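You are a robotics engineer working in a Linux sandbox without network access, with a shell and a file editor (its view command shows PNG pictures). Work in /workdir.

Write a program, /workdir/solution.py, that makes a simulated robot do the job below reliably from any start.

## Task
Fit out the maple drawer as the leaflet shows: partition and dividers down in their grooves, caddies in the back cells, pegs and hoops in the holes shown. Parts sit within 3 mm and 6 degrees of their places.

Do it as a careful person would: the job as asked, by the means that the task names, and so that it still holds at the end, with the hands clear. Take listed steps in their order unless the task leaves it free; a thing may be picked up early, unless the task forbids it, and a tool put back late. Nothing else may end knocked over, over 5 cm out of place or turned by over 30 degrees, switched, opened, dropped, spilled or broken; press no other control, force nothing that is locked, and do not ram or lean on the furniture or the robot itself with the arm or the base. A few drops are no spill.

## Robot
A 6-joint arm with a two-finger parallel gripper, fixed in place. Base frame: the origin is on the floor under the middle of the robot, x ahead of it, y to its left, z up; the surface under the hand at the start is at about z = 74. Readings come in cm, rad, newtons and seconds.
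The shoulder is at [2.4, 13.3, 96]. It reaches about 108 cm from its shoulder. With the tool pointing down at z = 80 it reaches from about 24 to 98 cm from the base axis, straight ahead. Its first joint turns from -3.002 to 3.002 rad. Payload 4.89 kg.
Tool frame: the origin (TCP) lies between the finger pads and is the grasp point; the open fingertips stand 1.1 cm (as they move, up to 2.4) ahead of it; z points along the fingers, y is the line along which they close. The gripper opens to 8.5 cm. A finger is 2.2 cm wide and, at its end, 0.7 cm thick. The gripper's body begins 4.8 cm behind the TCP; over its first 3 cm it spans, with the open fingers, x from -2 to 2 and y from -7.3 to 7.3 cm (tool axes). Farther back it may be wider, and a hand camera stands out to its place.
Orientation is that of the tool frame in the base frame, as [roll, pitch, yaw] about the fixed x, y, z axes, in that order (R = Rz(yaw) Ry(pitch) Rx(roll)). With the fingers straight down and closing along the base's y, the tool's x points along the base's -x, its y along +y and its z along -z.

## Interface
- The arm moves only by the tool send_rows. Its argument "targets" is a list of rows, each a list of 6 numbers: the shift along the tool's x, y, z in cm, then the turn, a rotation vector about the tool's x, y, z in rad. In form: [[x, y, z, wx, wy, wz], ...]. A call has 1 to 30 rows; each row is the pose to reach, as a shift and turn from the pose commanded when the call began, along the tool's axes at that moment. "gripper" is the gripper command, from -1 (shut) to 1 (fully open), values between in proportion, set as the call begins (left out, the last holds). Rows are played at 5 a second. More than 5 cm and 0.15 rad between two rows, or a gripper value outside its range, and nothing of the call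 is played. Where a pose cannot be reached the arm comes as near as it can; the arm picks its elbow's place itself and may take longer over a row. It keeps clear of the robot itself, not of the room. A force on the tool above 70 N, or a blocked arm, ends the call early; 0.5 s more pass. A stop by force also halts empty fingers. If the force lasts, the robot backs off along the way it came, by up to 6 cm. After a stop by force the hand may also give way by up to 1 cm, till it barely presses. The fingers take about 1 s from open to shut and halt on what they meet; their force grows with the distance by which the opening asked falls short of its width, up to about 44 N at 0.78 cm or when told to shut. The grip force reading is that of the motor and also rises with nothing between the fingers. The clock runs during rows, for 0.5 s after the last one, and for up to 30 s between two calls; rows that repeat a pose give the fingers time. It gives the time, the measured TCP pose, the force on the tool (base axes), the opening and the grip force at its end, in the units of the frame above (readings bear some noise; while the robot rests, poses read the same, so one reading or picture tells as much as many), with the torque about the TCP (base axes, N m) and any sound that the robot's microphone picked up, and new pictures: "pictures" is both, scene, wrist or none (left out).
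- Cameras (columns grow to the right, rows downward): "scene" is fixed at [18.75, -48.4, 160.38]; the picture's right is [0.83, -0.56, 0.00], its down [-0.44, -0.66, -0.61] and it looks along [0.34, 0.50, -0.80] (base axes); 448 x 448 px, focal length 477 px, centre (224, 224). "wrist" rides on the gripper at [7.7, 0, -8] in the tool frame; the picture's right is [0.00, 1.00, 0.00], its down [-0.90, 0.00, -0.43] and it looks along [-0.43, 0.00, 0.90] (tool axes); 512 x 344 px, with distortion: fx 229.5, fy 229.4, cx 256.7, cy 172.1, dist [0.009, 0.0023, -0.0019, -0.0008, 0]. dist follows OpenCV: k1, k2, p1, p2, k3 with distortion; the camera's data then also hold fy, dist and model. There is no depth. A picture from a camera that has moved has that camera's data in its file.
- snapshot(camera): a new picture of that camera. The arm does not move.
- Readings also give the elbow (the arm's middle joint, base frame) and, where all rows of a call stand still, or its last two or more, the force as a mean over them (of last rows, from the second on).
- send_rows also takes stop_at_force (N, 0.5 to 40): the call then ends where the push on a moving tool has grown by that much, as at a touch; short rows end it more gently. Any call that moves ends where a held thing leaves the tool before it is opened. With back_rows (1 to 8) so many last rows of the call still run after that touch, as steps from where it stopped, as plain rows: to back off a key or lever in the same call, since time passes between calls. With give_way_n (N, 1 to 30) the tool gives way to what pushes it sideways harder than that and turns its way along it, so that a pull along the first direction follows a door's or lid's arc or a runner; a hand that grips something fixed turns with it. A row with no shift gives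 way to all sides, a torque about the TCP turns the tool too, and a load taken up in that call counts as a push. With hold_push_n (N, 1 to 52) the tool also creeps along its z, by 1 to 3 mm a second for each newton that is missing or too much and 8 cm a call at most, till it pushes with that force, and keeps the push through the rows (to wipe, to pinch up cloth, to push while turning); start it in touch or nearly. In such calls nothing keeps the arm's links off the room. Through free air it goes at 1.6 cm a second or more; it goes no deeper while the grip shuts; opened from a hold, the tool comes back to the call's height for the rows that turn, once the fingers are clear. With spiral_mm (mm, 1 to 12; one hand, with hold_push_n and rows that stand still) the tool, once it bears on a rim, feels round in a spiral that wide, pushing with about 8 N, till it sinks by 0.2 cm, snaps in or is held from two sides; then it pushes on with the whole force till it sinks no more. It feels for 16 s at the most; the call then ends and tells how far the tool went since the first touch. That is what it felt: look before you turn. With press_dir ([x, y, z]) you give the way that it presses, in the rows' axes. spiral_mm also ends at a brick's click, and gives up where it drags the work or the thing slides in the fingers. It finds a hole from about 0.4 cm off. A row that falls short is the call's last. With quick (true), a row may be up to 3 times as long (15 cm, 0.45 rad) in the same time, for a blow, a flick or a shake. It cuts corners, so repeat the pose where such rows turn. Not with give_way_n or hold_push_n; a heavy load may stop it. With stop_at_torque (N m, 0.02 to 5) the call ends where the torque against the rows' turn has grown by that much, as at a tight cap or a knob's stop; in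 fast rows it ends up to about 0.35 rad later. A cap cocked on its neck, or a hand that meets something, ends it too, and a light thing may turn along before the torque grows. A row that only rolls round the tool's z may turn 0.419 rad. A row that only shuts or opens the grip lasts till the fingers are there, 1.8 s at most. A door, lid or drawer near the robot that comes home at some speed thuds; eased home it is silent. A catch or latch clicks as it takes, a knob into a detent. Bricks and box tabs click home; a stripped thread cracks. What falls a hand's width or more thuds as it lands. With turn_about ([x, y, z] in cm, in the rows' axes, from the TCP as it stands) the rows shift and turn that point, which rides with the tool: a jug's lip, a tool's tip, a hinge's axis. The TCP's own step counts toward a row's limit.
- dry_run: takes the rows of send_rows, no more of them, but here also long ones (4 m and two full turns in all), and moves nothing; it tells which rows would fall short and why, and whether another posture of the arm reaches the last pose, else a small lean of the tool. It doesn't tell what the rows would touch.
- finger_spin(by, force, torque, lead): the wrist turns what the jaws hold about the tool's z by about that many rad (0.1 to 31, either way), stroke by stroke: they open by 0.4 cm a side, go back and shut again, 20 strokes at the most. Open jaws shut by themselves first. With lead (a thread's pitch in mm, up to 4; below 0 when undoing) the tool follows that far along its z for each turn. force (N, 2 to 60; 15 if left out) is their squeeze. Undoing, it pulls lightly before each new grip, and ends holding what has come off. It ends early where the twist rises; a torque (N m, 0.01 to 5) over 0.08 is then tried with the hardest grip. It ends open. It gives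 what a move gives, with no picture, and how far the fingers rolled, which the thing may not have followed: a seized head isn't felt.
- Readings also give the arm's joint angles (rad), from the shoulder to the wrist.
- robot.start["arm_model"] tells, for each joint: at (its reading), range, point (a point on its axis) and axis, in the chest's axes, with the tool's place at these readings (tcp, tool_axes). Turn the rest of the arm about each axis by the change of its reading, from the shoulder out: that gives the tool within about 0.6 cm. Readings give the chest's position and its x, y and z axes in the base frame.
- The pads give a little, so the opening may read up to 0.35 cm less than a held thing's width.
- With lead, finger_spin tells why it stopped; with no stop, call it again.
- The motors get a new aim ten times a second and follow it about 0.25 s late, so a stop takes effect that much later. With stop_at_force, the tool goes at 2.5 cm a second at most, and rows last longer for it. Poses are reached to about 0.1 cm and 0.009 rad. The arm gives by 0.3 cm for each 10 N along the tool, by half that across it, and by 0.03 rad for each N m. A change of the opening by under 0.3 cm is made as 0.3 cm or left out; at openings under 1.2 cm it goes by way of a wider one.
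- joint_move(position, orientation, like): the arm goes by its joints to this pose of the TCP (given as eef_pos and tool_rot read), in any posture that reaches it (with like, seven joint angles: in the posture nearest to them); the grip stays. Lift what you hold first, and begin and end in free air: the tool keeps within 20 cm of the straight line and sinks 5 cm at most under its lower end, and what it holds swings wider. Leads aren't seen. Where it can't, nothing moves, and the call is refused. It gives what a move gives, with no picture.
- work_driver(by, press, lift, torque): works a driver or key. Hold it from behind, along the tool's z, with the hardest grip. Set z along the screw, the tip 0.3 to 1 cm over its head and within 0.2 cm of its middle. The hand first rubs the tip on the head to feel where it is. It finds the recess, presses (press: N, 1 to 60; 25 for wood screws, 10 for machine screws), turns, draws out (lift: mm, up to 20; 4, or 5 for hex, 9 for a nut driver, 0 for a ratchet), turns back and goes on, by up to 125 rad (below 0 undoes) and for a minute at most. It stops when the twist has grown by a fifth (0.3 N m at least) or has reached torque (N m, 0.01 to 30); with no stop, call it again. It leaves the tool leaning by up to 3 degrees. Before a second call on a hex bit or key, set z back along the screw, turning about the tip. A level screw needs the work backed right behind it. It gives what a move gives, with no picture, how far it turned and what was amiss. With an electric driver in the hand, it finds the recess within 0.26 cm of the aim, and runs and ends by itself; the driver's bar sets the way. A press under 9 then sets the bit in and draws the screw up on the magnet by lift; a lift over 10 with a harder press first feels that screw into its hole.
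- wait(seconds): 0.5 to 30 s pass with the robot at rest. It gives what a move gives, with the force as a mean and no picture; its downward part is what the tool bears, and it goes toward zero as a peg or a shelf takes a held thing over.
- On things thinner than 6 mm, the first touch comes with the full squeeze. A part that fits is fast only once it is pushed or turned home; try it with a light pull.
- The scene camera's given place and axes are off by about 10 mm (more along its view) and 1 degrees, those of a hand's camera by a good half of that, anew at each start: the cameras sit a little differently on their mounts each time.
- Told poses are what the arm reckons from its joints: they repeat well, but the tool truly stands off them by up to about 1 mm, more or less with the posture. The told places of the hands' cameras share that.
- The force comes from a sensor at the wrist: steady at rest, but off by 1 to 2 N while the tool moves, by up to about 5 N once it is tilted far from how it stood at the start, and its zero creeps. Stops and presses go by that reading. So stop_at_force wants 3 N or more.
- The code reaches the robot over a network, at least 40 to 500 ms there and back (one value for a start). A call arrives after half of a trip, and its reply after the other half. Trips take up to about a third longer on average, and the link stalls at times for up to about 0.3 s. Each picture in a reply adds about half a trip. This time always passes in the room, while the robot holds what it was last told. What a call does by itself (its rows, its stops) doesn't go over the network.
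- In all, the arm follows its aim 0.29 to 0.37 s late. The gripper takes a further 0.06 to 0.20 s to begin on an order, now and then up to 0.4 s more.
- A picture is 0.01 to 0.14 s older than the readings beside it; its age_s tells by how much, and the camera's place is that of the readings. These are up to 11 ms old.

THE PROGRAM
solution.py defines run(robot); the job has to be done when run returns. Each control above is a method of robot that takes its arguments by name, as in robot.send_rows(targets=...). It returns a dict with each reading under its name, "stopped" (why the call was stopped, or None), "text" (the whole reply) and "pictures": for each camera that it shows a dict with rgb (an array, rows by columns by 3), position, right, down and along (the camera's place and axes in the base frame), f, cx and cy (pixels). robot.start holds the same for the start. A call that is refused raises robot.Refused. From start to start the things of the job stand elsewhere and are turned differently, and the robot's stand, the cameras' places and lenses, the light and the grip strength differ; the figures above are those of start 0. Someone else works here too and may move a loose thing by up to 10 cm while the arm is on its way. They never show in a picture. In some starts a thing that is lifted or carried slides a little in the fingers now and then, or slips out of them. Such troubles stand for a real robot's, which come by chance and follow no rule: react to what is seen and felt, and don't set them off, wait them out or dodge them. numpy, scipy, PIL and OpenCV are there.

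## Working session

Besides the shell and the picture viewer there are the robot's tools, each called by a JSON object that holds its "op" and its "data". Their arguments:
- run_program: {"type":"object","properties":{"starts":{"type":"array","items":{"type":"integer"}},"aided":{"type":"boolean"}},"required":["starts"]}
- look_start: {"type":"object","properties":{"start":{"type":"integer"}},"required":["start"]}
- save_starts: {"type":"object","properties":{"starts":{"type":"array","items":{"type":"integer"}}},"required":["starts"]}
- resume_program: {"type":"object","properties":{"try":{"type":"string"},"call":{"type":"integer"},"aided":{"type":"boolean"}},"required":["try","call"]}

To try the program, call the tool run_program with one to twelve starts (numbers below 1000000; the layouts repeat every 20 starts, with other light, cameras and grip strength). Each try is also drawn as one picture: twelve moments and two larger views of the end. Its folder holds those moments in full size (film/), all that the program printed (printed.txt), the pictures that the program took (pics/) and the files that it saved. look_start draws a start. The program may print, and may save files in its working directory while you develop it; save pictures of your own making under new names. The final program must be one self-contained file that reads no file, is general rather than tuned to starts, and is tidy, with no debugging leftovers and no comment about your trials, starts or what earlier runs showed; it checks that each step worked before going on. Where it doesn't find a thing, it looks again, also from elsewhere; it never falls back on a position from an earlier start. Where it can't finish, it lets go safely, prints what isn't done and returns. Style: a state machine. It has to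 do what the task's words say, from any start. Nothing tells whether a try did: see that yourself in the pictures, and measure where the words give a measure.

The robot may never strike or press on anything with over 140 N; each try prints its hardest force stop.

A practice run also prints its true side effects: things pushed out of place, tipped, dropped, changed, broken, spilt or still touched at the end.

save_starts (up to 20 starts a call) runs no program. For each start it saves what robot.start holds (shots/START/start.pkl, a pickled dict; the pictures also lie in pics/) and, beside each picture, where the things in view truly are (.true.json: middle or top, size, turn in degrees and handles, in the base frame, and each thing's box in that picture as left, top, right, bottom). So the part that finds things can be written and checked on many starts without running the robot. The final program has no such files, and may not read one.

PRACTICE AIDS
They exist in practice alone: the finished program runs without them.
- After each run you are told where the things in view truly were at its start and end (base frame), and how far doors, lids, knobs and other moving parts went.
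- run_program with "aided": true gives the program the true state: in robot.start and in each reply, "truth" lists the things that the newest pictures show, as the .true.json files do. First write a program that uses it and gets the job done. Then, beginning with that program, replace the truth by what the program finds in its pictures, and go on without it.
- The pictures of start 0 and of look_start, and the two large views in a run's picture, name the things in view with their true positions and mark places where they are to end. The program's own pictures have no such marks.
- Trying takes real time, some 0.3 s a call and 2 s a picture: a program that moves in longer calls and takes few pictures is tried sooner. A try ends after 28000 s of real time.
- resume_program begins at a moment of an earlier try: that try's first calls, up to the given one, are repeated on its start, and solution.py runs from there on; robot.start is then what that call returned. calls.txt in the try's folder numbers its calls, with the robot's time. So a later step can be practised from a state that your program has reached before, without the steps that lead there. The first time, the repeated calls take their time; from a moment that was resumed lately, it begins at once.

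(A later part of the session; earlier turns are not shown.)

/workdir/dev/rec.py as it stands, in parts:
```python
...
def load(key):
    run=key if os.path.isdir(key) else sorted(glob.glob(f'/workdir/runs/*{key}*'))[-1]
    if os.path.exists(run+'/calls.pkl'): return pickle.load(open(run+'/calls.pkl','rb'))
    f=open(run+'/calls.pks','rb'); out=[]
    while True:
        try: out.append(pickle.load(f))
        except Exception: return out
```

```bash
cd /workdir; cat src/g_world.py src/h_plan.py
```

```text
# ------------------------------------------------------------------------------ the parts and their places

Grip = collections.namedtuple("Grip", "tool width cost")
Slot = collections.namedtuple("Slot", "kind pose name")
X, Y, Z = np.eye(3)
BOTH_WAYS = [Frame(), level(0, 0, 0, np.pi)]


def grips(point, closing, width, depths, swings, shifts=(0.0,), approach=-Z, cost=0.0):
    """Tool poses in a part's frame: the fingertips pass the point by a depth, swung about the closing line."""
    found = []
    for depth, swing, shift, side in itertools.product(depths, mirrored(*swings) + [0], shifts, (1, -1)):
        y, z = side * closing, turn(swing * closing) @ approach
        x = cross(y, z)
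        place = point + shift * cross(y, approach) + (depth - tip_reach(width)) * z
        found.append(Grip(Frame(place, np.c_[x, y, z]), width,
                          cost + abs(swing) + 1.5 * (depths[0] - depth) + 0.3 * abs(shift - shifts[0])))
    return found


def board_grips(thickness, shift):
    return grips([0, 0, -1.0], Y, thickness, (1.4, 0.5), (0.35, 0.7), (shift, -2.2, 2.2, -6.8, 6.8))


class Kind:
    """A sort of thing: its looks, how it rests (axes, rise over the table), is held and goes into its place."""

    def __init__(self, shape, colour, rise=0.0, holds=(), turns=BOTH_WAYS, entry=6.1, play=0.0035):
        self.shape, self.colour, self.turns, self.entry, self.play = shape, colour, turns, entry, play
        self.stances = [(np.eye(3), rise)] + [(QUARTER_TURNS[3], 0.06)] * (shape is PEG)
        self.grips = sorted(holds, key=lambda grip: grip.cost)

    def squared(self, pose):
        """A round thing that leans is taken to be turned about its own z so that its y is level."""
        if self.shape is not PEG or abs(pose.R[2, 2]) > 0.99:
            return pose
        return pose @ level(0, 0, 0, np.arctan2(-pose.R[2, 1], -pose.R[2, 0]))

    def rested(self, pose):
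        """The nearest pose in which the thing rests."""
        pose = self.squared(pose)
        axes, rise = max(self.stances, key=lambda stance: stance[0][2] @ pose.R[2])
        x, y, _ = pose(self.shape.middle)
        lowest = ((self.shape.skin - self.shape.middle) @ axes[2]).min()
        return level(x, y, TABLE_Z + rise - lowest, Frame(R=pose.R @ axes.T).yaw) @ Frame(-axes @ self.shape.middle, axes)


PARTITIONS = Kind(PARTITION, ((0.17, -0.1, -1.2), (0.07, 0.12, 0.4)), 0.8, board_grips(1.2, 0), [Frame()])
LONGS = Kind(LONG_DIVIDER, ((0.1, -0.1, -0.55), (0.08, 0.09, 0.42)), 0.8, board_grips(0.8, 0))
CROSSES = Kind(CROSS_DIVIDER, ((0.34, -0.26, -0.92), (0.07, 0.11, 0.35)), 0.8, board_grips(0.8, 1.3))
CADDIES = Kind(CADDY, ((-0.14, 0.17, -1.15), (0.06, 0.06, 0.5)), 0.0,
               grips([0, 0, -0.9], Y, 1.2, (1.1, 0.5), (0.3, 0.6, 0.85))
               + grips([0, 0, -0.9], X, 3.4, (0.9, 0.5), (0.3, 0.6, 0.85), cost=2.0), play=0.02)
HOOPS = Kind(HOOP, ((-0.09, 0.16, -0.85), (0.05, 0.06, 0.3)), 0.6,
             [grip for roll in (0, -0.3, 0.3, -0.6, 0.6, -0.9, 0.9)
              for grip in grips([0, 0, 0], turn(roll * X) @ Y, 1.43, (1.35, 0.6), (0.3, 0.6),
                                approach=turn(roll * X) @ -Z, cost=abs(roll))]
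             + [grip for side in (-1, 1)
                for grip in grips([6.45 * side, 0, -2.6], X, 0.6, (0.7, 0.3, 0.1), (0.4, 0.7, 0.95, 1.15), cost=3.0)],
             entry=0.9, play=0.007)
PEGS = Kind(PEG, ((0.17, -0.09, -1.03), (0.08, 0.1, 0.33)), 0.0,
            grips([0, 0, -1.3], Y, 1.97, (0.8,), (0.25, 0.5))
            + grips([0, 0, -2.0], Y, 1.97, (0.6, 0.35, 0.15), (0.5, 0.8, 0.95, 1.1, 1.25), cost=0.5),
            [level(0, 0, 0, yaw) for yaw in np.arange(24) * np.pi / 12], entry=0.9, play=1.0)
FIXTURES = [Kind(LEAFLET, ((-0.06, 0.14, 0), (0.06, 0.07, 0.25))),
            Kind(HOOP_BOARD, ((-0.04, -0.08, -0.05), (0.035, 0.045, 0.2)))]
BOARDS = [PARTITIONS, LONGS, CROSSES]

# The leaflet's steps in their order, in the drawer's frame.
SLOTS = ([Slot(PARTITIONS, level(0, 9.645, 5.0), "partition")]
         + [Slot(LONGS, level(0, y, 4.6), "long divider") for y in (16.5, 22.905)]
         + [Slot(CROSSES, level(x, 19.73, 4.6, np.pi / 2), "cross divider") for x in (4.4, -4.4)]
         + [Slot(CADDIES, level(8.65, y, 6.4, np.pi / 2), "caddy") for y in (13.17, 19.7, 26.17)]
         + [Slot(HOOPS, level(x, 0, 7.25, np.pi / 2), "hoop") for x in (10, 6, 2)]
         + [Slot(PEGS, level(x, y, 6.6), "peg") for x in (-2, -10) for y in (6.45, -2.15)])
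STOCK = collections.Counter(FIXTURES + [slot.kind for slot in SLOTS])


class Part:
    """A thing that has been found. One that lies askew keeps its pictures, as one alone does not place it."""

    def __init__(self, kind, pose, views=()):
        self.kind, self.shape, self.pose, self.views, self.slot = kind, kind.shape, pose, list(views), None

    @property
    def askew(self):
        return bool(self.views)

    @property
    def middle(self):
        return self.pose(self.shape.middle)


# ------------------------------------------------------------------------------ what is known of the table

SEEN = 0.48
RESTING = np.array([0.5, 0.5, 0.03, 0.003, 0.003, 0.1])
ASKEW = np.array([0.5, 0.5, 0.5, 0.1, 0.1, 0.1])
FIRM = np.array([0.08, 0.15, 0.02, 0.004, 0.003, 0.02])
SLID = np.array([0.1, 0.15, 1.0, 0.004, 0.003, 0.02])
SWUNG = np.array([0.3, 0.15, 0.4, 0.01, 0.06, 0.02])


def along(axes, spread):
    """A spread of shifts and turns, given along other axes."""
    return np.sqrt(np.reshape(spread, (2, 3)) ** 2 @ axes ** 2).ravel()


def solid_of(things):
    return sum((shape.solid.placed(pose) for shape, pose in things), Solid())


class World:
    def __init__(self):
        self.lens, self.drawer, self.table, self.rack, self.parts = Lens(), None, None, None, []

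    def things(self, without=None):
        things = [(DRAWER, self.drawer), (RACK, self.rack)]
        things += [(part.shape, part.pose) for part in self.parts if part is not without]
        return [(shape, pose) for shape, pose in things if pose]

    def screen(self, without=None):
        return solid_of(self.things(without))

    def missing(self, kind):
        return STOCK[kind] - sum(part.kind is kind for part in self.parts)

    def empty_slots(self):
        return [slot for slot in SLOTS if all(part.slot is not slot for part in self.parts)]

    def goals(self, slot):
        return [self.drawer @ slot.pose @ way for way in slot.kind.turns]

    def misfit(self, pose, slot):
        """How a pose lies off a slot: the shift along the slot's axes, and the angle."""
        goal = min(self.goals(slot), key=lambda goal: norm(goal.step_to(pose)[3:]))
        off = angle(pose.R[:, 2], UP) if slot.kind is PEGS else norm(goal.step_to(pose)[3:])
        return (self.drawer @ slot.pose).local(pose.p), off

    def seated(self, pose, slot):
        shift, off = self.misfit(pose, slot)
        return norm(shift) < 0.35 and off < 0.08

    def track_drawer(self, views):
        """Follow the drawer, and the parts in it; False if it is not where it was."""
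        screen = solid_of(self.things()[1:])
        pose = fit_edges(views, DRAWER, self.drawer, [0.5, 0.5, 0, 0, 0, 0.03], (6, 3, 2), screen)
        matches = [match_holes(view, pose, 0.25) for view in views]
        hits, by_holes = edge_hits(views, DRAWER, pose, screen), sum(len(match.holes) for match in matches) >= 8
        log("   drawer edges", self.drawer.step_to(pose)[[0, 1, 5]] * [1, 1, 1000], "sup %.2f n %d" % (edge_support(views, DRAWER, pose, screen), len(hits)), [len(m.holes) for m in matches], pose.step_to(fit_holes(matches, pose))[[0, 1, 5]] * [1, 1, 1000] if by_holes else "")  #dev
        seen = hits.mean() > 0.4 if len(hits) > 25 else by_holes
        if seen:
            self.move_drawer(fit_holes(matches, pose) if by_holes else pose)
        return seen

    def move_drawer(self, pose):
        for part in self.parts:
            if part.slot:
                part.pose = pose @ self.drawer.inverse() @ part.pose
        self.drawer = pose

    def find_drawer(self, views):
        pose = best_drawer(views, [pose for view in views for pose, _ in grid_guesses(view)])
        if pose:
            self.move_drawer(pose)
        return bool(pose) and self.track_drawer(views)

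    def track(self, part, views):
        """Follow a part in new pictures; False if they do not show it where it was."""
        screen = self.screen(part)
        spread = ASKEW if part.askew else along(part.pose.R, RESTING)
        pose = fit_edges(part.views + views, part.shape, part.pose, spread, (7, 4, 2), screen)
        support = edge_support(views, part.shape, pose, screen)
        log("   track", nm(part), "sup %.2f n %d" % (support, len(edge_hits(views, part.shape, pose, screen))), "step", pose.p - part.pose.p, "%.3f" % norm(part.pose.step_to(pose)[3:]), "err", terr(part, pose))  #dev
        if support > SEEN:
            part.pose = part.kind.squared(pose)
            if part.askew:
                part.views = (part.views + views)[-5:]
                self.brought_to_rest(part)
        return support > SEEN

    def track_seated(self, part, slot, view):
        """See where a part that should be down in its slot is; False if the picture does not show it there."""
        pose, part.pose = part.pose, min(self.goals(slot), key=lambda goal: norm(goal.step_to(part.pose)))
        seen = self.track(part, [view])
        part.pose = part.pose if seen else pose
        return seen

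    def in_sight(self, part, views):
        return len(edge_hits(views, part.shape, part.pose, self.screen(part))) > 60

    def update(self, views, around=None):
        """Check all that the pictures should show, and look for what is missing, around a point if given."""
        if not self.track_drawer(views):
            self.find_drawer(views)
        self.parts = [part for part in self.parts if not self.in_sight(part, views) or self.track(part, views)]
        low, high = (self.table.min_bound, self.table.max_bound) if around is None else (around[:2] - 18, around[:2] + 18)
        cloud = RANDOM.uniform((*low, TABLE_Z + 0.3), (*high, TABLE_Z + 10), (100000, 3))
        cloud = cloud[(self.table.find_simplex(cloud[:, :2]) >= 0) | (around is not None)]
        for askew, kind in itertools.product((False, False, True), STOCK):
            if self.missing(kind) and not (askew and kind in FIXTURES):
                self.find(kind, views, cloud[(norm(cloud[:, :2]) < 112) | (kind in FIXTURES)], askew)
            boards = [part for part in self.parts if part.kind in BOARDS and not part.slot]
            if not self.rack and len(boards) == 5:
                self.rack = level(*np.mean([part.middle[:2] for part in boards], 0), TABLE_Z, boards[0].pose.yaw)

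    def find(self, kind, views, cloud, askew):
        """Add the missing things of a kind that the pictures show, the plainest first."""
        search = Search([Clues(view, self.things()) for view in views], kind, askew)
        found = list(filter(None, (self.polished(search, views, pose) for pose in search.candidates(cloud))))
        while found and self.missing(kind):
            screen = self.screen()
            found = [part for part in found if np.mean(screen.distance(part.pose(kind.shape.probes[0])) < 0) < 0.15]
            merits = np.reshape([(edge_support(views, kind.shape, part.pose, screen), search.colour_share(part.pose))
                                 for part in found], (-1, 2))
            log("  find", nm(Part(kind, None)), askew, *["%.2f,%.2f/%.1f" % (*m, norm(terr(p, p.pose))) + "*" * int(p.askew) for m, p in sorted(zip(merits, found), key=lambda e: -e[0] @ [1, .4])[:4]])  #dev
            merits = merits @ [1, 0.4] * (merits > [SEEN, 0.05]).all(1)
            if not merits.any():
                return
            part = found.pop(merits.argmax())
            slots = [slot for slot in self.empty_slots() if slot.kind is kind and self.seated(part.pose, slot)]
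            if slots:
                part.slot, part.views = slots[0], []
            self.parts.append(part)

    def polished(self, search, views, pose):
        """A guess as a part, fitted to the edges and turned the right way round."""
        kind, shape, screen = search.kind, search.shape, self.screen()

        def fitted(start, spread):
            return fit_edges(views, shape, start, spread, (3, 2), screen)

        def evidence(other):
            return (edge_hits(views, shape, other, screen) - 0.4).sum() + 2 * other.R[2, 2]

        pose = fitted(pose, ASKEW if search.fallen else along(pose.R, RESTING))
        if edge_support(views, shape, pose, screen) < 0.75 * SEEN:
            return None
        loose = fitted(max([pose @ shape.turned(axes) for axes in HALF_TURNS], key=evidence), ASKEW)
        return self.brought_to_rest(Part(kind, kind.squared(loose), views))

    def brought_to_rest(self, part):
        """Take a part that seems askew to rest as usual, if its pictures bear that out nearly as well."""
        screen, pose = self.screen(part), part.kind.rested(part.pose)
        pose = fit_edges(part.views, part.shape, pose, along(pose.R, RESTING), (3, 2), screen)
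        loose, resting = (edge_support(part.views, part.shape, other, screen) for other in (part.pose, pose))
        if resting > loose - 0.1:
            part.pose, part.views = pose, []
        return part

    def track_held(self, part, view):
        """Follow a part in the fingers, where it may have slid or swung; False if the picture does not show it."""
        hold, screen = view.tool.inverse() @ part.pose, self.screen(part)

        def fitted(slide, swing, spread):
            start = view.tool.nudged([0, 0, slide, 0, swing, 0]) @ hold
            pose = fit_edges([view], part.shape, start, along(hold.R, spread), (5, 3, 2), screen)
            crosswise = edge_hits([view], part.shape, pose, screen, 0.7)
            merit = edge_support([view], part.shape, pose, screen) + crosswise.sum() / (len(crosswise) + 2)
            return merit / 2, pose

        merit, pose = fitted(0, 0, FIRM)
        notes = [(merit, pose)]  #dev
        for spread, margin, swings in ((SLID, -0.03 if part.kind in BOARDS else 0.1, [0]), (SWUNG, 0.15, np.linspace(-0.4, 0.4, 7))):
            starts = itertools.product(np.linspace(-0.6, 2.1, 10 if len(swings) == 1 else 4), swings)
            better, other = max((fitted(*start, spread) for start in starts), key=lambda entry: entry[0])
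            notes.append((better, other))  #dev
            if better > merit + margin:
                merit, pose = better, other
        log("   held", nm(part), *["%.2f %s" % (s, (view.tool.inverse() @ p @ hold.inverse()).step_to(Frame()) * [-1, -1, -1, -1000, -1000, -1000]) for s, p in notes], "err", terr(part, pose))  #dev
        self.notes = notes  #dev
        if merit > 0.8 * SEEN:
            part.pose = pose
        return merit > 0.8 * SEEN


# ------------------------------------------------------------------------------ planning

HOVER = 6.5
SIGHT = np.array([-0.3, 0.0, 0.954])
Plan = collections.namedtuple("Plan", "cost part grip pick opening")


class Obstacles:
    """The table and the things on it."""

    def __init__(self, things):
        self.solid = solid_of(things)
        self.skin = np.concatenate([pose(shape.skin) for shape, pose in things] + [np.zeros((1, 3))])

    def gap(self, shape, pose):
        """About how far a shape at this pose stays from everything."""
        points, skin = pose(shape.skin), pose.local(self.skin)
        skin = skin[(np.abs(skin - shape.middle) < shape.size / 2 + 1.5).all(1)]
        low = points[points[:, 2] < TABLE_Z + 11]
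        near = self.solid.near(pose(shape.middle), norm(shape.size) / 2)
        return min(shape.solid.distance(skin).min(initial=9), near.distance(low).min(initial=9),
                   points[:, 2].min() - TABLE_Z)

    @staticmethod
    def cells(points):
        return tuple(np.clip(points[:, :2] + 100.5, 0, 259).astype(int).T)

    def heights(self):
        heights = np.full((260, 260), TABLE_Z, np.float32)
        np.maximum.at(heights, self.cells(self.skin), self.skin[:, 2])
        return ndimage.maximum_filter(heights, 5)

    def rise(self, points):
        """How far these points have to go up to be over everything."""
        return (self.heights[self.cells(points)] - points[:, 2]).max()


class Planner:
    """Chooses grips and ways that the arm reaches and that keep clear of things."""

    def __init__(self, arm, world):
        self.arm, self.world = arm, world

    def strain(self, tool, lift):
        """How far the wrist has to roll for a pose of the tool; infinite if the arm cannot work there."""
        if not all(self.arm.reaches(pose) for pose in (tool, tool.backed(HOVER), tool.raised(lift))):
            return np.inf
        return 0.04 * self.arm.posture(tool)[1] ** 2

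    def crowding(self, tool, widths, obstacles):
        """How near the hand comes to things at a pose and on its way there; infinite if it would touch."""
        gap = min(obstacles.gap(hand_shape(round(width, 1)), tool.backed(back))
                  for width, back in [(width, 0) for width in widths] + [(max(widths), 2), (max(widths), 5)])
        wrist = self.arm.wrist_points(tool)
        if gap < 0.1 or min(obstacles.solid.distance(wrist).min(), wrist[:, 2].min() - TABLE_Z) < 7.5:
            return np.inf
        return 1.5 * max(1.2 - gap, 0) ** 2

    def best_tool(self, tools, widths, obstacles, lift, bound):
        """The cost and the pose of the best of these tool poses, if it costs less than the bound."""
        best = bound, None
        leans = np.arccos(np.clip([-tool.R[2, 2] for tool in tools], -1, 1))
        costs = 2 * leans ** 2 + 0.5 * leans + [0.08 * (3 - np.sum(tool.R * self.arm.aim.R)) for tool in tools]
        for index in np.argsort(costs):
            tool, cost = tools[index], costs[index]
            if cost < best[0] and leans[index] < 1.3:
                cost += self.strain(tool, lift)
                cost += self.crowding(tool, widths, obstacles) if cost < best[0] else 0
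                best = (cost, tool) if cost < best[0] else best
        return best

    def place(self, part, hold, width, goals, obstacles=None, bound=np.inf):
        """The cost and the tool's pose for putting a part, held this way, on the best of the goals."""
        tools = [goal @ hold.inverse() for goal in goals]
        obstacles = obstacles or Obstacles(self.world.things(part))
        return self.best_tool(tools, [width + 1], obstacles, part.kind.entry + 1, bound)

    def pick(self, part, goals):
        """The best plan for taking a part so that it can be put on one of the goals, or None."""
        best, obstacles = Plan(np.inf, *[None] * 4), Obstacles(self.world.things(part))
        turns = part.kind.turns if part.kind is PEGS else [Frame()]
        for grip, (spare, extra) in itertools.product(part.kind.grips, ((2.0, 0.0), (1.1, 0.8))):
            tools, opening = [part.pose @ way @ grip.tool for way in turns], grip.width + spare
            bound = best.cost - grip.cost - extra
            if bound <= 0 or part.shape.solid.distance(grip.tool(hand_shape(round(opening, 1)).skin)).min() < 0.15:
                continue
            taking, tool = self.best_tool(tools, [grip.width, opening], obstacles, 3, bound)
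            if tool:
                putting, end = self.place(part, grip.tool.inverse(), grip.width, goals, obstacles, bound - taking)
                best = Plan(grip.cost + extra + taking + putting, part, grip, tool, opening) if end else best
        return best if best.part else None

    def route(self, end, held=None):
        """Waypoints that take the hand, and a part in it, over everything to a pose."""
        start, obstacles = self.arm.aim, Obstacles(self.world.things(held))
        body = np.concatenate([hand_shape(width).skin for width in (0.0, 5.0)])
        if held:
            body = np.concatenate([body, self.arm.pose.local(held.pose(held.shape.skin))])
        height = min(start.p[2], end.p[2])
        for _ in range(4):
            over = [self.arm.drawn_in(pose.at_height(max(height, pose.p[2]))) for pose in (start, end)]
            path = [over[0]] + self.arm.between(*over, 2.0, 0.1)
            rises = [pose.p[2] + obstacles.rise(pose(body)) + 1.5 for pose in path]
            if all(rise < pose.p[2] + 0.3 for rise, pose in zip(rises, path)):
                break
            height = max(rises)
        return over

    def viewpoint(self, eye, target, yaw):
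        """A pose of the tool that puts the camera at the eye, or as near as it gets, looking at the target."""
        inward = unit((self.arm.shoulder - eye) * [1, 1, 0])
        for way in range(0, 60, 2):
            place, axes = eye + way * inward, hand_axes(yaw)
            sight, wanted = axes @ SIGHT, unit(target - place)
            axes = turn(unit(cross(sight, wanted)) * angle(sight, wanted)) @ axes
            pose = Frame(place - axes @ CAMERA_ON_TOOL, axes)
            if self.arm.reaches(pose, 1.5):
                return pose
        return None
```

```bash
cd /workdir; cat src/i_job.py; cat dev/mk.sh dev/lg.sh dev/ed.py dev/lib.py dev/vw.py dev/rec.py dev/t7.py dev/devlog.py
```

```text
# ------------------------------------------------------------------------------ the job

# Camera places, points to look at and yaws of the hand that cover the table within the arm's reach.
SURVEY = [((48, 15, 124), (60, 15), 0), ((36, -24, 114), (42, -22), -0.3), ((55, -6, 112), (58, -8), -1.5),
          ((58, -32, 112), (61, -38), -1.5), ((66, -28, 112), (83, -28), -0.3), ((68, 6, 114), (88, 2), 0),
          ((70, 30, 112), (68, 42), 1.4), ((46, 54, 112), (60, 44), 0.3)]
CLOSE_VIEWS = [((0, -8, 25), 1.4), ((-12, 0, 23), 0), ((0, -3, 25), -1.4)]


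class Stuck(Exception):
    """The job cannot go on."""


class Job:
    """The state machine. Each state is a method that returns the next state, or None at the end."""

    def __init__(self, robot):
        self.robot, self.arm, self.world = robot, Arm(robot), World()
        self.planner = Planner(self.arm, self.world)
        self.tries = collections.Counter()
        self.slot = self.part = self.plan = self.hold = self.target = self.last_seen = None

    def run(self):
        state = self.survey
        try:
            while state:
                self.robot.tag = state.__name__; log("%6.1f" % self.arm.reply["clock"], state.__name__, self.slot.name if self.slot else "", self.arm.pose.p, "w", self.arm.width)  #dev
                state = state()
        except (Stuck, self.robot.Refused) as trouble:
            self.give_up(trouble)

    # Helpers of the states.

    def count(self, what, most):
        """Count another try at something for the present slot."""
        key = what, SLOTS.index(self.slot) if self.slot else None
        self.tries[key] += 1
        if self.tries[key] > most:
            raise Stuck(f"could not {what}")
        return self.tries[key]

    def picture(self):
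        reply = {**self.arm.reply, **self.robot.snapshot(camera="wrist")}
        set_truth(reply)  #dev
        return View(reply, self.world.lens)

    def holding(self):
        """Whether the part is still in the fingers; it is taken to move with them."""
        if self.hold and self.arm.width > 0.25:
            self.part.pose = self.arm.pose @ self.hold
        return bool(self.hold) and self.arm.width > 0.25

    def travel(self, end, width=None):
        first, second = self.planner.route(end, self.part if self.holding() else None)
        return self.arm.move(first, first, second, end, rest=2, width=width)

    def look_from(self, eye, target, yaw):
        pose = self.planner.viewpoint(np.array(eye, float), np.array(target, float), yaw)
        if pose:
            self.travel(self.planner.route(pose, self.part if self.holding() else None)[1])
        return self.picture()

    def look_over_table(self, attempt=1):
        shift = np.array([-4, 5, 3]) * (attempt - 1)
        return [self.look_from(eye + shift, (*target, PEGBOARD_Z), yaw) for eye, target, yaw in SURVEY]

    def look_around(self, point, radius=13, height=29):
        heading = self.arm.posture(Frame(point, DOWN))[0]
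        target = np.r_[point[:2], TABLE_Z + 3]
        yaws = heading + np.array([-1.9, 0, 1.9]) * (1 if self.arm.split(self.arm.aim)[6] < heading else -1)
        return [self.look_from(target + spin(yaw) @ [-radius, 0, height], target, yaw) for yaw in yaws]

    def let_go(self):
        self.hold = None
        self.arm.jaws(self.arm.width + 1.0)
        self.arm.move(self.arm.aim.backed(2), self.arm.aim.backed(HOVER + 1), stride=2.0, rest=2)

    def lose(self):
        """Forget the part, and note where to look for it."""
        log("   LOSE", self.arm.pose.p, self.arm.reply["stopped"], self.arm.reply.get("heard"))  #dev
        self.last_seen, self.hold = self.part.middle, None
        self.world.parts.remove(self.part)
        return self.search

    def height(self):
        """How far the held part is above its goal."""
        return self.arm.pose.p[2] - self.target.p[2]

    def aim_at_slot(self):
        """Set the tool's target for the held part from what is known now; False if there is none."""
        self.hold = self.arm.pose.inverse() @ self.part.pose
        self.target = self.planner.place(self.part, self.hold, self.arm.width, self.world.goals(self.slot))[1]
        return bool(self.target)

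    def measure(self):
        """Look at the held part and the drawer together; False if either is not as expected."""
        view = self.picture()
        return (self.holding() and self.world.track_held(self.part, view) and self.world.track_drawer([view])
                and self.aim_at_slot())

    def wiggle(self, radius):
        """Circle with a light push on the part, so that it drops over the edge that it has caught on."""
        middle, hold = self.arm.aim.at_height(self.arm.pose.p[2] - 0.2) @ self.hold, self.hold.inverse()
        twist = radius / 20 * (self.part.kind in (HOOPS, CADDIES))
        poses = [Frame(middle.p + spin(phase) @ [radius, 0, 0], spin(twist * np.sin(2 * phase)) @ middle.R) @ hold
                 for phase in np.linspace(0, 2.5 * np.pi, 11)]
        self.arm.play([middle @ hold] + poses + [middle @ hold])

    # The states.

    def survey(self):
        """Look over the table, learn the camera from the pegboard, and find all things."""
        attempt = self.count("find the drawer", 3)
        views = self.look_over_table(attempt)
        guesses = [guess for view in views for guess in grid_guesses(view, 1)]
        if not guesses:
            return self.survey
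        grid = max(guesses, key=lambda guess: len(guess[1].holes))[0].p
        views += [self.look_from(grid + offset, grid, yaw) for offset, yaw in CLOSE_VIEWS]
        self.world.lens.mount = np.zeros(6)
        self.world.drawer = calibrate(views, self.world.lens)
        if not self.world.drawer:
            return self.survey
        log("  mount", self.world.lens.mount, "drawer", self.world.drawer.p, self.world.drawer.yaw)  #dev
        self.world.table = table_outline(views)
        self.world.update(views[:len(SURVEY) + 1])
        return self.choose

    def choose(self):
        """Choose a part and a grip for the leaflet's next step."""
        slots = self.world.empty_slots()
        if not slots:
            return self.inspect
        self.slot = slots[0]
        parts = [part for part in self.world.parts if part.kind is self.slot.kind and not part.slot]
        parts.sort(key=lambda part: (not part.askew, norm(part.middle - self.world.drawer(self.slot.pose.p))))
        self.plan = next(filter(None, (self.planner.pick(part, self.world.goals(self.slot)) for part in parts)), None)
        if not self.plan:
            self.last_seen = parts[0].middle if parts else self.last_seen
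            return self.search
        self.part = self.plan.part
        return self.approach

    def search(self):
        """Look again for what is missing: first where it was last seen, then everywhere."""
        attempt = self.count(f"find a {self.slot.name} that can be taken", 9)
        if self.last_seen is None or attempt % 3 == 0:
            self.world.update(self.look_over_table(1 + attempt // 3 % 2))
        else:
            radius, height = (13, 29) if attempt % 3 == 1 else (9, 22)
            self.world.update(self.look_around(self.last_seen, radius, height), self.last_seen)
        return self.choose

    def approach(self):
        """Hover over the part and see where it is now."""
        self.count(f"get at the {self.slot.name}", 12)
        log("   plan cost %.2f" % self.plan.cost, "grip", self.plan.grip.tool.p, "lean %.2f" % angle(self.plan.pick.R[:, 2], -UP), "open", self.plan.opening, "roll %.2f" % self.arm.posture(self.plan.pick)[1])  #dev
        self.travel(self.plan.pick.backed(HOVER), self.plan.opening)
        if not self.world.track(self.part, [self.picture()]):
            return self.lose()
        before, self.plan = self.plan, self.planner.pick(self.part, self.world.goals(self.slot))
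        if not self.plan:
            return self.choose
        change = before.pick.step_to(self.plan.pick)
        return self.grasp if norm(change[:3]) < 1.5 and norm(change[3:]) < 0.3 else self.approach

    def grasp(self):
        """Put the fingers round the part, check that it is between them, and close them."""
        arm, part, pick = self.arm, self.part, self.plan.pick
        arm.move(pick.backed(4.0), pick.backed(3.0), stride=2.0, rest=0, width=self.plan.opening)
        arm.feel(pick)
        log("   at pick", arm.pose.step_to(pick) * [1, 1, 1, 1e3, 1e3, 1e3], (arm.reply["stopped"] or "")[:60])  #dev
        seen = self.world.track(part, [self.picture()])
        turns = part.kind.turns if part.kind is PEGS else [Frame()]
        step = min((arm.pose.step_to(part.pose @ way @ self.plan.grip.tool) for way in turns), key=norm)
        if not seen or (np.abs(step[:3]) > [0.6, 0.4, 0.5]).any():
            arm.move(arm.aim.backed(HOVER), stride=2.0)
            return self.choose if seen else self.lose()
        arm.jaws(0)
        log("   closed", arm.width, "step", step)  #dev
        if abs(arm.width - self.plan.grip.width) > 0.35:
            arm.jaws(self.plan.opening)
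            arm.move(arm.aim.backed(HOVER), stride=2.0)
            return self.lose()
        self.hold = Frame().nudged(step * [1, 0, 1, 0, 1, 0]) @ self.plan.grip.tool.inverse()
        part.views = []
        return self.carry

    def carry(self):
        """Lift the part and take it to above its place."""
        self.count(f"carry the {self.slot.name}", 10)
        if self.holding() and self.aim_at_slot():
            if norm(self.target.p - self.arm.pose.p) < 0.5 and norm(self.target.step_to(self.arm.pose)[3:]) < 0.1:
                return self.centre
            self.arm.move(self.arm.aim.raised(2.0), stride=1.2, rest=0)
        if self.holding() and self.target:
            self.travel(self.planner.route(self.target.raised(self.part.kind.entry + 1.5), self.part)[1])
        if not self.holding():
            return self.lose()
        if not self.target:
            raise Stuck(f"could not bring the {self.slot.name} to its place")
        return self.carry if self.arm.stopped else self.align

    def align(self):
        """Bring the part just above its place, by what the camera shows of both."""
        self.count(f"line up the {self.slot.name}", 12)
        tolerances = [0.008, 0.008, self.part.kind.play]
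        for attempt in range(4):
            if not self.measure():
                return self.reorient if self.holding() else self.lose()
            hover = self.target.raised(self.part.kind.entry + 0.8)
            log("   off", hover.p - self.arm.pose.p, turn_vector(hover.R @ self.arm.pose.R.T) * 1e3)  #dev
            if attempt and norm(hover.p - self.arm.pose.p) < 0.3 and (attempt > 1 or self.arm.turned_as(hover, tolerances)):
                break
            if self.height() > self.part.kind.entry + 3:
                self.arm.move(hover.at_height(self.arm.aim.p[2]), hover.raised(1.0), stride=2.0, rest=0)
            if not self.holding() or not self.arm.settle(hover, tolerances):
                return self.carry
        return self.insert

    def reorient(self):
        """Look for the drawer from higher up, with the part in the hand."""
        self.count(f"see the {self.slot.name} and the drawer together", 3)
        views = self.look_around(self.world.drawer([0, 6, 0]), 12, 36)
        if self.holding() and not self.world.track_drawer(views):
            self.world.find_drawer(views)
        return self.carry

    def insert(self):
        """Lower the part by feel, and search in small circles where it catches."""
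        arm, kind = self.arm, self.part.kind
        foot = self.hold(2 * kind.shape.middle)
        self.target = Frame(self.target(foot) - arm.pose.R @ foot, arm.aim.R)
        arm.move(self.target.raised(kind.entry + 0.5), rest=0)
        caught, last = 0, np.inf
        while self.holding():
            arm.feel(arm.aim.at_height(self.target.p[2] - 0.5), 5 + 2 * caught)
            log("   down %.2f" % self.height(), (arm.pose.p - self.target.p)[:2], arm.force, arm.reply["wrist_torque"], (arm.reply["stopped"] or "")[:50])  #dev
            caught, last = (caught + 1 if self.height() > last - 0.3 else 0), self.height()
            if self.holding() and self.height() < (kind.entry / 3 if caught and kind.entry > 1 else 0.35):
                return self.centre
            if caught > 2 or not self.holding():
                break
            if kind is PEGS or kind is HOOPS and caught == 1:
                arm.play([arm.aim] * 10, hold_push_n=10, spiral_mm=3 + caught, press_dir=list(-arm.aim.R[2]))
            else:
                self.wiggle((0.14, 0.22, 0.32)[caught])
            log("   searched %.2f" % self.height(), (arm.pose.p - self.target.p)[:2], arm.force, arm.reply["wrist_torque"], (arm.reply["stopped"] or "")[:70])  #dev
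        if self.holding():
            self.count(f"get the {self.slot.name} down into its place", 5)
            arm.move(arm.aim.at_height(self.target.p[2] + kind.entry + 1.5), stride=1.0, rest=2)
        return self.align if self.holding() else self.lose()

    def centre(self):
        """Slide a board in its grooves till its notches are where the cross dividers will come down."""
        arm, world = self.arm, self.world
        for _ in range(4 * (self.part.kind in (PARTITIONS, LONGS))):
            view = self.picture()
            if not (self.holding() and world.track_drawer([view]) and world.track_seated(self.part, self.slot, view)):
                break
            shift = world.misfit(self.part.pose, self.slot)[0]
            log("   centre", shift)  #dev
            if abs(shift[0]) < 0.05:
                break
            aim = arm.aim.shifted(-shift[0] * world.drawer.R[:, 0])
            arm.move(aim.raised(0.5), aim, stride=0.5, rest=2)
        return self.release if self.holding() else self.lose()

    def release(self):
        """Let go, back off, and check that the part sits in its place."""
        self.let_go()
        view, part = self.picture(), self.part
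        self.world.track_drawer([view])
        if not self.world.track_seated(part, self.slot, view):
            return self.lose()
        log("   placed", *self.world.misfit(part.pose, self.slot))  #dev
        if self.world.seated(part.pose, self.slot):
            part.slot = self.slot
        return self.choose

    def inspect(self):
        """Look at the finished drawer from three sides, and go back to whatever is out of place."""
        self.count("get all parts to stay in their places", 3)
        middle = self.world.drawer([0, 9, 0])
        self.world.update(self.look_around(middle, 12, 31), middle)
        for part in self.world.parts:
            if part.slot:  #dev
                log("   final", nm(part), *self.world.misfit(part.pose, part.slot))  #dev
            if part.slot and not self.world.seated(part.pose, part.slot):
                part.slot = None
        if self.world.empty_slots():
            return self.choose
        print("All parts sit in their places.")
        return None

    def give_up(self, trouble):
        """Put down what the hand holds, draw back, and tell what is left to do."""
        log("GIVE UP", trouble)  #dev
        if self.holding():
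            self.arm.feel(self.arm.aim.at_height(TABLE_Z + 2.5))
            self.let_go()
        self.arm.move(self.arm.drawn_in(self.arm.aim.at_height(max(self.arm.aim.p[2], TABLE_Z + 22))))
        left = collections.Counter(slot.name for slot in self.world.empty_slots())
        print(f"Stopped: {trouble}. Not in place:", ", ".join(f"{count} x {name}" for name, count in left.items()))


def run(robot):
    Job(robot).run()
#!/bin/bash
# mk.sh dev|final [extra dev files]
cd /workdir; F="src/a_base.py src/b_arm.py src/b2_shapes.py src/c_camera.py src/d_fit.py src/e_drawer.py src/f_search.py src/g_world.py src/h_plan.py src/i_job.py"
m=$1; shift
if [ $m = dev ]; then cat $F dev/devlog.py "$@" dev/tail.py > solution.py; else cat $F | grep -v '#dev$' > solution.py; fi
python -c "compile(open('solution.py').read(),'s','exec')"; wc -l solution.py
#!/bin/bash
# lg.sh RUN t0 t1 [width]: log lines between two clock times
awk -v a=$2 -v b=$3 '/^ *[0-9]+\.[0-9] /{t=$1} t>=a&&t<=b' /workdir/runs/$1/log.txt | sed 's/  */ /g' | cut -c1-${4:-170}
def sub(f,*pairs):
    f='/workdir/src/'+f+'.py' if '/' not in f else f
    s=open(f).read()
    for a,b in pairs:
        assert s.count(a)==1,(f,a,s.count(a))
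        s=s.replace(a,b)
    open(f,'w').write(s)
def cut(f,a,b,new):
    f='/workdir/src/'+f+'.py' if '/' not in f else f
    s=open(f).read(); assert s.count(a)==1,(a,s.count(a)); i=s.index(a); j=s.index(b,i+1) if b else len(s)
    open(f,'w').write(s[:i]+new+s[j:])
import sys,glob,os,warnings; sys.path[:0]=['/workdir/dev']
from rec import load
for _f in ('a_base','b_arm','b2_shapes','c_camera','d_fit','e_drawer','f_search','g_world','h_plan','i_job'):
    if os.path.exists(f'/workdir/src/{_f}.py'): exec(compile(open(f'/workdir/src/{_f}.py').read(),_f+'.py','exec'))
exec(open('/workdir/dev/devlog.py').read()); LOG=sys.stdout
np.set_printoptions(precision=2,suppress=True,linewidth=200)
H24=np.array([[(i-2.5)*4.0,(1.5-j)*4.3,0] for i in range(6) for j in range(4)])
def calib(C):
    mount=np.zeros(6); b=[t for t in C[1][2]['truth'] if 'drawer' in t['name']][0]
    D=level(*b["centre"][:2],76.2,np.radians(b["yaw"]+90))@level(1.9,-10.05,0)
    idx=[i for i in range(45) if C[i][2].get('pictures') and C[i][3]=='partition:carry']
    V=[View(C[i][2],mount) for i in [1,2,3,4,5,6]+idx[:1]]; S=[dark_spots(v.rgb) for v in V]
    for gate in (1.6,.5,.4):
        G=D(H24); obs=[]
        for v,sp in zip(V,S):
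            d=norm(G[:,None]-v.on_plane(sp[:,:2],D.p[2])[None]); m=np.where(d.min(1)<gate)[0]; obs.append((m,sp[d.argmin(1)[m],:2]))
        def res(x):
            mount[:]=x[4:]; G=level(*x[:4])(H24); return np.concatenate([(v.project(G[m])-h).ravel() for v,(m,h) in zip(V,obs)])
        x=least_squares(res,np.r_[D.p,D.yaw,mount],loss='soft_l1',f_scale=.3).x; res(x); D=level(*x[:4])
    return mount,D
def overlay(v,items,sc=2,box=None,screen=None,mask=False,text='',gain=1):
    im=np.clip(v.rgb[:,:,::-1]*float(gain),0,255).astype(np.uint8)
    im=cv2.resize(im,None,fx=sc,fy=sc,interpolation=cv2.INTER_CUBIC)
    if mask:
        cs,_=cv2.findContours(cv2.resize(v.free,None,fx=sc,fy=sc,interpolation=0),cv2.RETR_LIST,cv2.CHAIN_APPROX_NONE); cv2.drawContours(im,cs,-1,(255,0,255),1)
    for k,(sh,p) in enumerate(items):
        _,px,_=seen_outline(v,sh,p,screen or Solid())
        for q in px: cv2.circle(im,tuple(np.round(((q+.5)*sc-.5)*8).astype(int).tolist()),8,[(0,255,0),(0,255,255),(255,255,0)][k%3],-1,cv2.LINE_AA,3)
    if box is not None:
        x,y,w,h=[int(b*sc) for b in box]; im=cv2.copyMakeBorder(im,h,h,w,w,0)[y+h:y+2*h,x+w:x+2*w].copy()
    cv2.putText(im,text,(3,14),0,.45,(0,255,255),1)
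    return im
def sheet(ims,cols,name='/workdir/dev/t.png'):
    ims=list(ims)
    while len(ims)%cols: ims.append(ims[0]*0)
    cv2.imwrite(name,np.vstack([np.hstack(ims[i:i+cols]) for i in range(0,len(ims),cols)]))
def tpose(t):
    n=t['name']; y=np.radians(t['yaw']); c=t['centre']
    if 'peg' in n and t['tilt']>45: return Frame(c,spin(y+np.pi/2)@turn([0,np.pi/2,0]))@Frame([0,0,3.75])
    return level(c[0],c[1],t['foot_top_z'][1]-0.72*('hoop' in n),y)
def tshape(t):
    n=t['name']
    for k,s in (('partition',PARTITION),('long',LONG_DIVIDER),('cross',CROSS_DIVIDER),('caddy',CADDY),('hoop',HOOP),('peg',PEG)):
        if k in n: return s
from lib import *
import functools
@functools.lru_cache(None)
def views(run):
    C=load(run); lens=Lens(); Vs=[]; last=C[0][2]
    for i,(n,k,r,t) in enumerate(C):
        if n=='send_rows' and 'clock' in r: last=r
        if n=='snapshot' and 'wrist' in r['pictures']:
            v=View({**last,**r},lens); v.i,v.tag,v.t,v.truth=i,t,last['clock'],r.get('truth'); Vs.append(v)
    D=calibrate([v for v in Vs if v.tag=='survey'],lens)
    return Vs,D
def at(run,t):
    Vs,D=views(run); return min(Vs,key=lambda v:abs(v.t-t))
def filled(D,n=15):
    W=World(); W.drawer=D
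    for s in SLOTS[:n]:
        p=Part(s.kind,D@s.pose); p.slot=s; W.parts.append(p)
    return W
import pickle,glob,os
def load(key):
    run=key if os.path.isdir(key) else sorted(glob.glob(f'/workdir/runs/*{key}*'))[-1]
    if os.path.exists(run+'/calls.pkl'): return pickle.load(open(run+'/calls.pkl','rb'))
    f=open(run+'/calls.pks','rb'); out=[]
    while True:
        try: out.append(pickle.load(f))
        except Exception: return out
import sys; sys.path[:0]=['/workdir/dev']
from vw import *
import lib,re,pickle
# collects, for each first-pass insertion, the last align view, the truth and the state
out=[]
for run in sorted(glob.glob('/workdir/runs/'+sys.argv[1]+'*')):
    Vs,D=views(run); views.cache_clear()
    n=0; 
    for a,b in zip(Vs,Vs[1:]+[None]):
        if a.tag=='release': n+=1
        if a.tag=='align' and n<15:
            T=[x for x in a.truth if tshape(x) and 'board' not in x['name'] and norm(np.array(x['centre'])-a.tool.p)<6.5 and x['foot_top_z'][0]>76.5]
            B=[x for x in a.truth if 'drawer' in x['name']]
            if T and B: 
                x=min(T,key=lambda x:norm(np.array(x['centre'])-a.tool.p))
                if tshape(x) is SLOTS[n].kind.shape:
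                    out.append(dict(run=run[-2:],n=n,t=a.t,rgb=a.rgb,data=dict(rgb=a.rgb,right=a.told.R[:,0],down=a.told.R[:,1],along=a.told.R[:,2],position=a.told.p,f=a.focal[0],fy=a.focal[1],cx=a.centre[0],cy=a.centre[1],dist=a.dist),width=a.width,pos=a.tool.p,rot=Rotation.from_matrix(a.tool.R).as_euler('xyz'),mount=a.lens.mount,D=(D.p,D.R),x=x,b=B[0],b0=[x for x in Vs[0].truth if 'drawer' in x['name']][0],last=b is None or b.tag!='align'))
    print(run,len(out),Vs[0].lens.mount*[1,1,1,1e3,1e3,1e3])
pickle.dump(out,open('/workdir/dev/al.pkl','wb'))


# ---- development only
np.set_printoptions(precision=2, suppress=True, linewidth=250)
LOG = None
TRUTH = {}
def log(*a):
    global LOG
    LOG = LOG or open("log.txt", "w")
    print(*a, file=LOG, flush=True)
def nm(part):
    return {PARTITIONS: "partition", LONGS: "long", CROSSES: "cross", CADDIES: "caddy", HOOPS: "hoop", PEGS: "peg", FIXTURES[0]: "leaflet", FIXTURES[1]: "board"}[part.kind]
def set_truth(reply):
    T = reply.get("truth", [])
    T = T["things"] if isinstance(T, dict) else T
    for t in T:
        TRUTH[(t["name"], tuple(t["centre"]))] = reply["clock"]
def terr(part, pose):
    p = pose(part.shape.middle)
    c = [(np.array(k[1]), t) for k, t in TRUTH.items() if nm(part) in k[0]]
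    return p - min(c, key=lambda e: norm(e[0] - p) - 0.01 * e[1])[0] if c else np.zeros(3)
```

```bash
cd /workdir; python - <<'E'
import pickle
A=pickle.load(open('dev/al.pkl','rb'))
a=A[10]; print({k:v for k,v in a.items() if k not in('rgb','data')})
import collections; print(collections.Counter((a['n']) for a in A if a['last']))
E
cat dev/s2.py; cat dev/tail.py; grep -n "class Recorder" -A25 dev/*.py | head -60
```

```text
{'run': '60', 'n': 5, 't': 232.2, 'width': 1.2, 'pos': array([62.1 , 18.24, 91.76]), 'rot': array([ 3.140e+00,  2.000e-03, -1.569e+00]), 'mount': array([-0.2484198 , -0.59335494,  1.17199512,  0.00202278,  0.00227151,
        0.00546225]), 'D': (array([53.54336529,  4.99082328, 76.22      ]), array([[ 9.99999879e-01, -4.92581918e-04,  0.00000000e+00],
       [ 4.92581918e-04,  9.99999879e-01,  0.00000000e+00],
       [ 0.00000000e+00,  0.00000000e+00,  1.00000000e+00]])), 'x': {'name': 'lift-out caddy', 'centre': [62.1, 18.2, 87.6], 'size': [5.3, 7.3, 7.4], 'yaw': -90.0, 'tilt': 0, 'foot_top_z': [83.9, 91.4]}, 'b': {'name': 'maple drawer box', 'centre': [51.6, 15.0, 78.3], 'size': [43.0, 31.8, 8.6], 'yaw': -90.0, 'tilt': 0, 'foot_top_z': [74.0, 82.6]}, 'b0': {'name': 'maple drawer box', 'centre': [51.6, 15.0, 78.3], 'size': [43.0, 31.8, 8.6], 'yaw': -90.0, 'tilt': 0, 'foot_top_z': [74.0, 82.6]}, 'last': False}
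Counter({0: 13, 1: 12, 2: 12, 3: 12, 14: 11, 4: 10, 5: 10, 6: 10, 7: 10, 8: 9, 9: 8, 10: 8, 11: 8, 12: 8, 13: 8})
import sys,re,glob,collections,numpy as np
pat=sys.argv[1]
D=collections.defaultdict(list)
for f in sorted(glob.glob(f'/workdir/runs/{pat}*/log.txt')):
    cur=None
    for l in open(f):
        m=re.match(r' *(\d+\.\d) (\w+) (\w+)',l)
        if m:
            cur=None
            if m[2]=='insert': cur=[f.split('start')[1].split('/')[0]+'@'+m[1]]; D[m[3]].append(cur)
            continue
        m=re.match(r' *(down|searched) (\S+)',l)
        if m and cur: cur.append(m[1][0]+m[2])
for k,v in D.items():
    print(k,len(v),'clean',sum(len(x)==2 for x in v),'final',np.percentile([float(x[-1][1:]) for x in v if len(x)==2],[0,10,50,90,100]).round(2))
    for x in v:
        if len(x)!=2: print('   ',' '.join(x))


# ---- development only
import pickle, time, traceback
class Recorder:
    def __init__(s, robot):
        s._r = robot; s.start = robot.start; s.Refused = robot.Refused; s.tag = ""; s.n = -1
        s.f = open("calls.pks", "wb"); s.put("start", {}, robot.start)
    def put(s, name, kw, r):
        s.n += 1; pickle.dump((name, kw, r, s.tag), s.f); s.f.flush()
    def __getattr__(s, name):
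        f = getattr(s._r, name)
        def call(**kw):
            try:
                r = f(**kw)
            except Exception as e:
                s.put(name, kw, {"refused": str(e)}); raise
            s.put(name, kw, r); return r
        return call
_run = run
def run(robot):
    try:
        _run(Recorder(robot))
    except Exception:
        print(traceback.format_exc()[-900:])
dev/tail.py:5:class Recorder:
dev/tail.py-6-    def __init__(s, robot):
dev/tail.py-7-        s._r = robot; s.start = robot.start; s.Refused = robot.Refused; s.tag = ""; s.n = -1
dev/tail.py-8-        s.f = open("calls.pks", "wb"); s.put("start", {}, robot.start)
dev/tail.py-9-    def put(s, name, kw, r):
dev/tail.py-10-        s.n += 1; pickle.dump((name, kw, r, s.tag), s.f); s.f.flush()
dev/tail.py-11-    def __getattr__(s, name):
dev/tail.py-12-        f = getattr(s._r, name)
dev/tail.py-13-        def call(**kw):
dev/tail.py-14-            try:
dev/tail.py-15-                r = f(**kw)
dev/tail.py-16-            except Exception as e:
dev/tail.py-17-                s.put(name, kw, {"refused": str(e)}); raise
dev/tail.py-18-            s.put(name, kw, r); return r
dev/tail.py-19-        return call
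dev/tail.py-20-_run = run
dev/tail.py-21-def run(robot):
dev/tail.py-22-    try:
dev/tail.py-23-        _run(Recorder(robot))
dev/tail.py-24-    except Exception:
dev/tail.py-25-        print(traceback.format_exc()[-900:])
```

```bash
cd /workdir; dev/lg.sh 013_start65 195 330 200 | head -120
```

```text
 196.6 carry cross divider [66.18 58.59 80.4 ] w 0.81
 202.8 align cross divider [72.05 28.51 88.47] w 0.81
 held cross 0.67 [-0.04 0.07 0. 0.89 -0.22 1.41] 0.69 [-0.09 0.03 -0.34 -4.79 0.07 -0.28] 0.70 [ -0.11 0.02 -0.38 -10.26 18.98 -1.29] err [-0.06 0.09 0.37]
 drawer edges [-0.05 -0. -0.7 ] sup 0.79 n 182 [0] 
 off [ 0.04 -0.11 -1.05] [ 3.31 -8.5 -0.28]
 held cross 0.70 [ 0.01 -0.04 -0. -3.17 0.15 0.77] 0.69 [-0. -0.05 -0.06 -4.16 0.18 0.79] 0.70 [-0.01 -0.05 -0.08 -6.28 9.69 0.03] err [0.03 0.1 0.45]
 drawer edges [ 0.01 0.01 -0.76] sup 0.83 n 160 [0] 
 off [-0.01 -0.01 -0.13] [ 1.67 -3.41 -0.28]
 205.5 insert cross divider [72.08 28.42 87.49] w 0.81
 down 0.36 [0.1 0.02] [-0.5 0.3 0.8] [-0.08, -0.05, 0.06] stopped in row 16: the force on the tool changed b
 searched 0.35 [0.13 0.11] [-1.2 -0.6 4.5] [0.0, 0.03, 0.08] 
 down 0.35 [0.11 0.11] [-0.5 -0.5 0.6] [0.08, -0.02, 0.04] stopped in row 3: the force on the tool changed by
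 216.7 centre cross divider [72.2 28.52 80.81] w 0.81
 216.7 release cross divider [72.2 28.52 80.81] w 0.81
 drawer edges [-0.02 -0.02 0.14] sup 0.81 n 184 [0] 
 track cross sup 0.92 n 158 step [ 0.09 0.03 -0. ] 0.004 err [-0.11 0. 0.02]
 placed [ 0.04 -0.09 -0. ] 0.0036175041023317612
 220.8 choose cross divider [72.17 28.52 88.29] w 1.81
 220.8 approach cross divider [72.17 28.52 88.29] w 1.81
 plan cost 1.13 grip [ 1.3 0. -0.01] lean 0.00 open 2.8 roll 0.65
 track cross sup 0.86 n 178 step [ 0.08 -0. -0. ] 0.002 err [-0. 0.01 -0.02]
 226.1 grasp cross divider [66.11 62.89 86.89] w 2.81
 at pick [-0.01 0.02 -0. -1.48 -2.86 0.86] 
 track cross sup 0.67 n 138 step [-0.01 0.02 -0. ] 0.003 err [-0.02 0.03 -0.02]
 closed 0.81 step [ 0. 0.04 -0. -0. -0. -0. ]
 233.8 carry cross divider [66.19 62.88 80.39] w 0.81
 LOSE [63.83 35.07 88.43] stopped in row 13: the held thing left the tool; the commanded pose is now the measured one None
 239.0 search cross divider [63.83 35.07 88.43] w 0.0
 drawer edges [0.09 0.02 2.54] sup 0.81 n 304 [0, 0, 0] 
 find cross True 0.76,0.20/0.1* 0.43,0.16/1.5* 0.41,0.04/2.4*
 254.9 choose cross divider [64.57 64.73 98.47] w 0.0
 254.9 search cross divider [64.57 64.73 98.47] w 0.0
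 drawer edges [-0.05 -0.02 -1.57] sup 0.86 n 456 [0, 0, 0] 
 track long sup 0.88 n 160 step [-0.02 0.09 -0.01] 0.001 err [-0.19 0.09 0.01]
 track cross sup 0.77 n 673 step [-0. 0.01 0.01] 0.004 err [-0.12 -0.02 -0.09]
 274.4 choose cross divider [61.94 50.35 91.67] w 0.0
 274.4 search cross divider [61.94 50.35 91.67] w 0.0
 drawer edges [ 0.01 0.02 -0.18] sup 0.85 n 2166 [24, 16, 15, 0, 1, 12, 0, 18] [-0.01 0. -0.47]
 track leaflet sup 0.87 n 404 step [-0.06 -0.11 0.02] 0.005 err [0. 0. 0.]
 track board sup 0.77 n 717 step [-0.01 -0.01 0. ] 0.001 err [0. 0. 0.]
 track partition sup 0.64 n 368 step [ 0.05 0.1 -0.04] 0.009 err [ 0. 0.04 -0.02]
 track long sup 0.84 n 508 step [ 0.02 -0.08 -0.05] 0.001 err [-0.15 0.03 -0.04]
 track cross sup 0.72 n 451 step [-0.04 -0.08 -0.02] 0.000 err [-0.12 -0.06 -0.01]
 track caddy sup 0.64 n 1242 step [ 0.01 0. -0.02] 0.006 err [-0.07 -0. -0.04]
 track caddy sup 0.69 n 1535 step [ 0. 0.01 -0.02] 0.001 err [-0.09 -0.01 -0.05]
 track caddy sup 0.67 n 1273 step [ 0.01 0.01 -0.01] 0.003 err [-0.06 0.06 -0.04]
 track hoop sup 0.68 n 1230 step [-0.01 0. -0.01] 0.001 err [-0.05 0.02 -0.1 ]
 track hoop sup 0.67 n 1174 step [ 0. 0. -0.02] 0.001 err [-0.05 0.01 -0.1 ]
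 track hoop sup 0.55 n 1273 step [ 0. 0. -0.01] 0.002 err [-0.06 0.01 -0.1 ]
 track peg sup 0.86 n 294 step [ 0.01 -0.01 0. ] 0.000 err [-0.06 0.04 -0.16]
 track peg sup 0.85 n 324 step [ 0.01 -0.01 -0. ] 0.001 err [-0.11 0.03 -0.17]
 track peg sup 0.81 n 405 step [-0. -0.01 -0. ] 0.001 err [-0.08 -0.04 -0.17]
 track peg sup 0.76 n 361 step [-0.03 0.01 -0.01] 0.000 err [-0.06 0. -0.17]
 track long sup 0.77 n 562 step [ 0.06 0.03 -0.06] 0.004 err [-0.08 0.04 -0.04]
 track cross sup 0.67 n 682 step [0. 0. 0.] 0.001 err [-0.12 -0.01 -0.09]
 315.4 choose cross divider [ 50.5 57.1 108.08] w 0.0
 315.4 search cross divider [ 50.5 57.1 108.08] w 0.0
 drawer edges [-0.01 -0.02 0.05] sup 0.85 n 675 [0, 0, 0] 
 track leaflet sup 0.89 n 74 step [ 0.15 -0.13 0.01] 0.011 err [0. 0. 0.]
 track long sup 0.87 n 265 step [ 0.06 0.01 -0.02] 0.001 err [-0.11 0.02 -0.06]
 track cross sup 0.82 n 115 step [-0.05 0.07 -0. ] 0.001 err [-0.17 -0.01 -0.01]
 track long sup 0.91 n 168 step [0.02 0.03 0. ] 0.000 err [-0.08 0.05 -0.04]
 track cross sup 0.73 n 686 step [ 0.01 0. -0.01] 0.002 err [-0.1 -0.01 -0.09]
```

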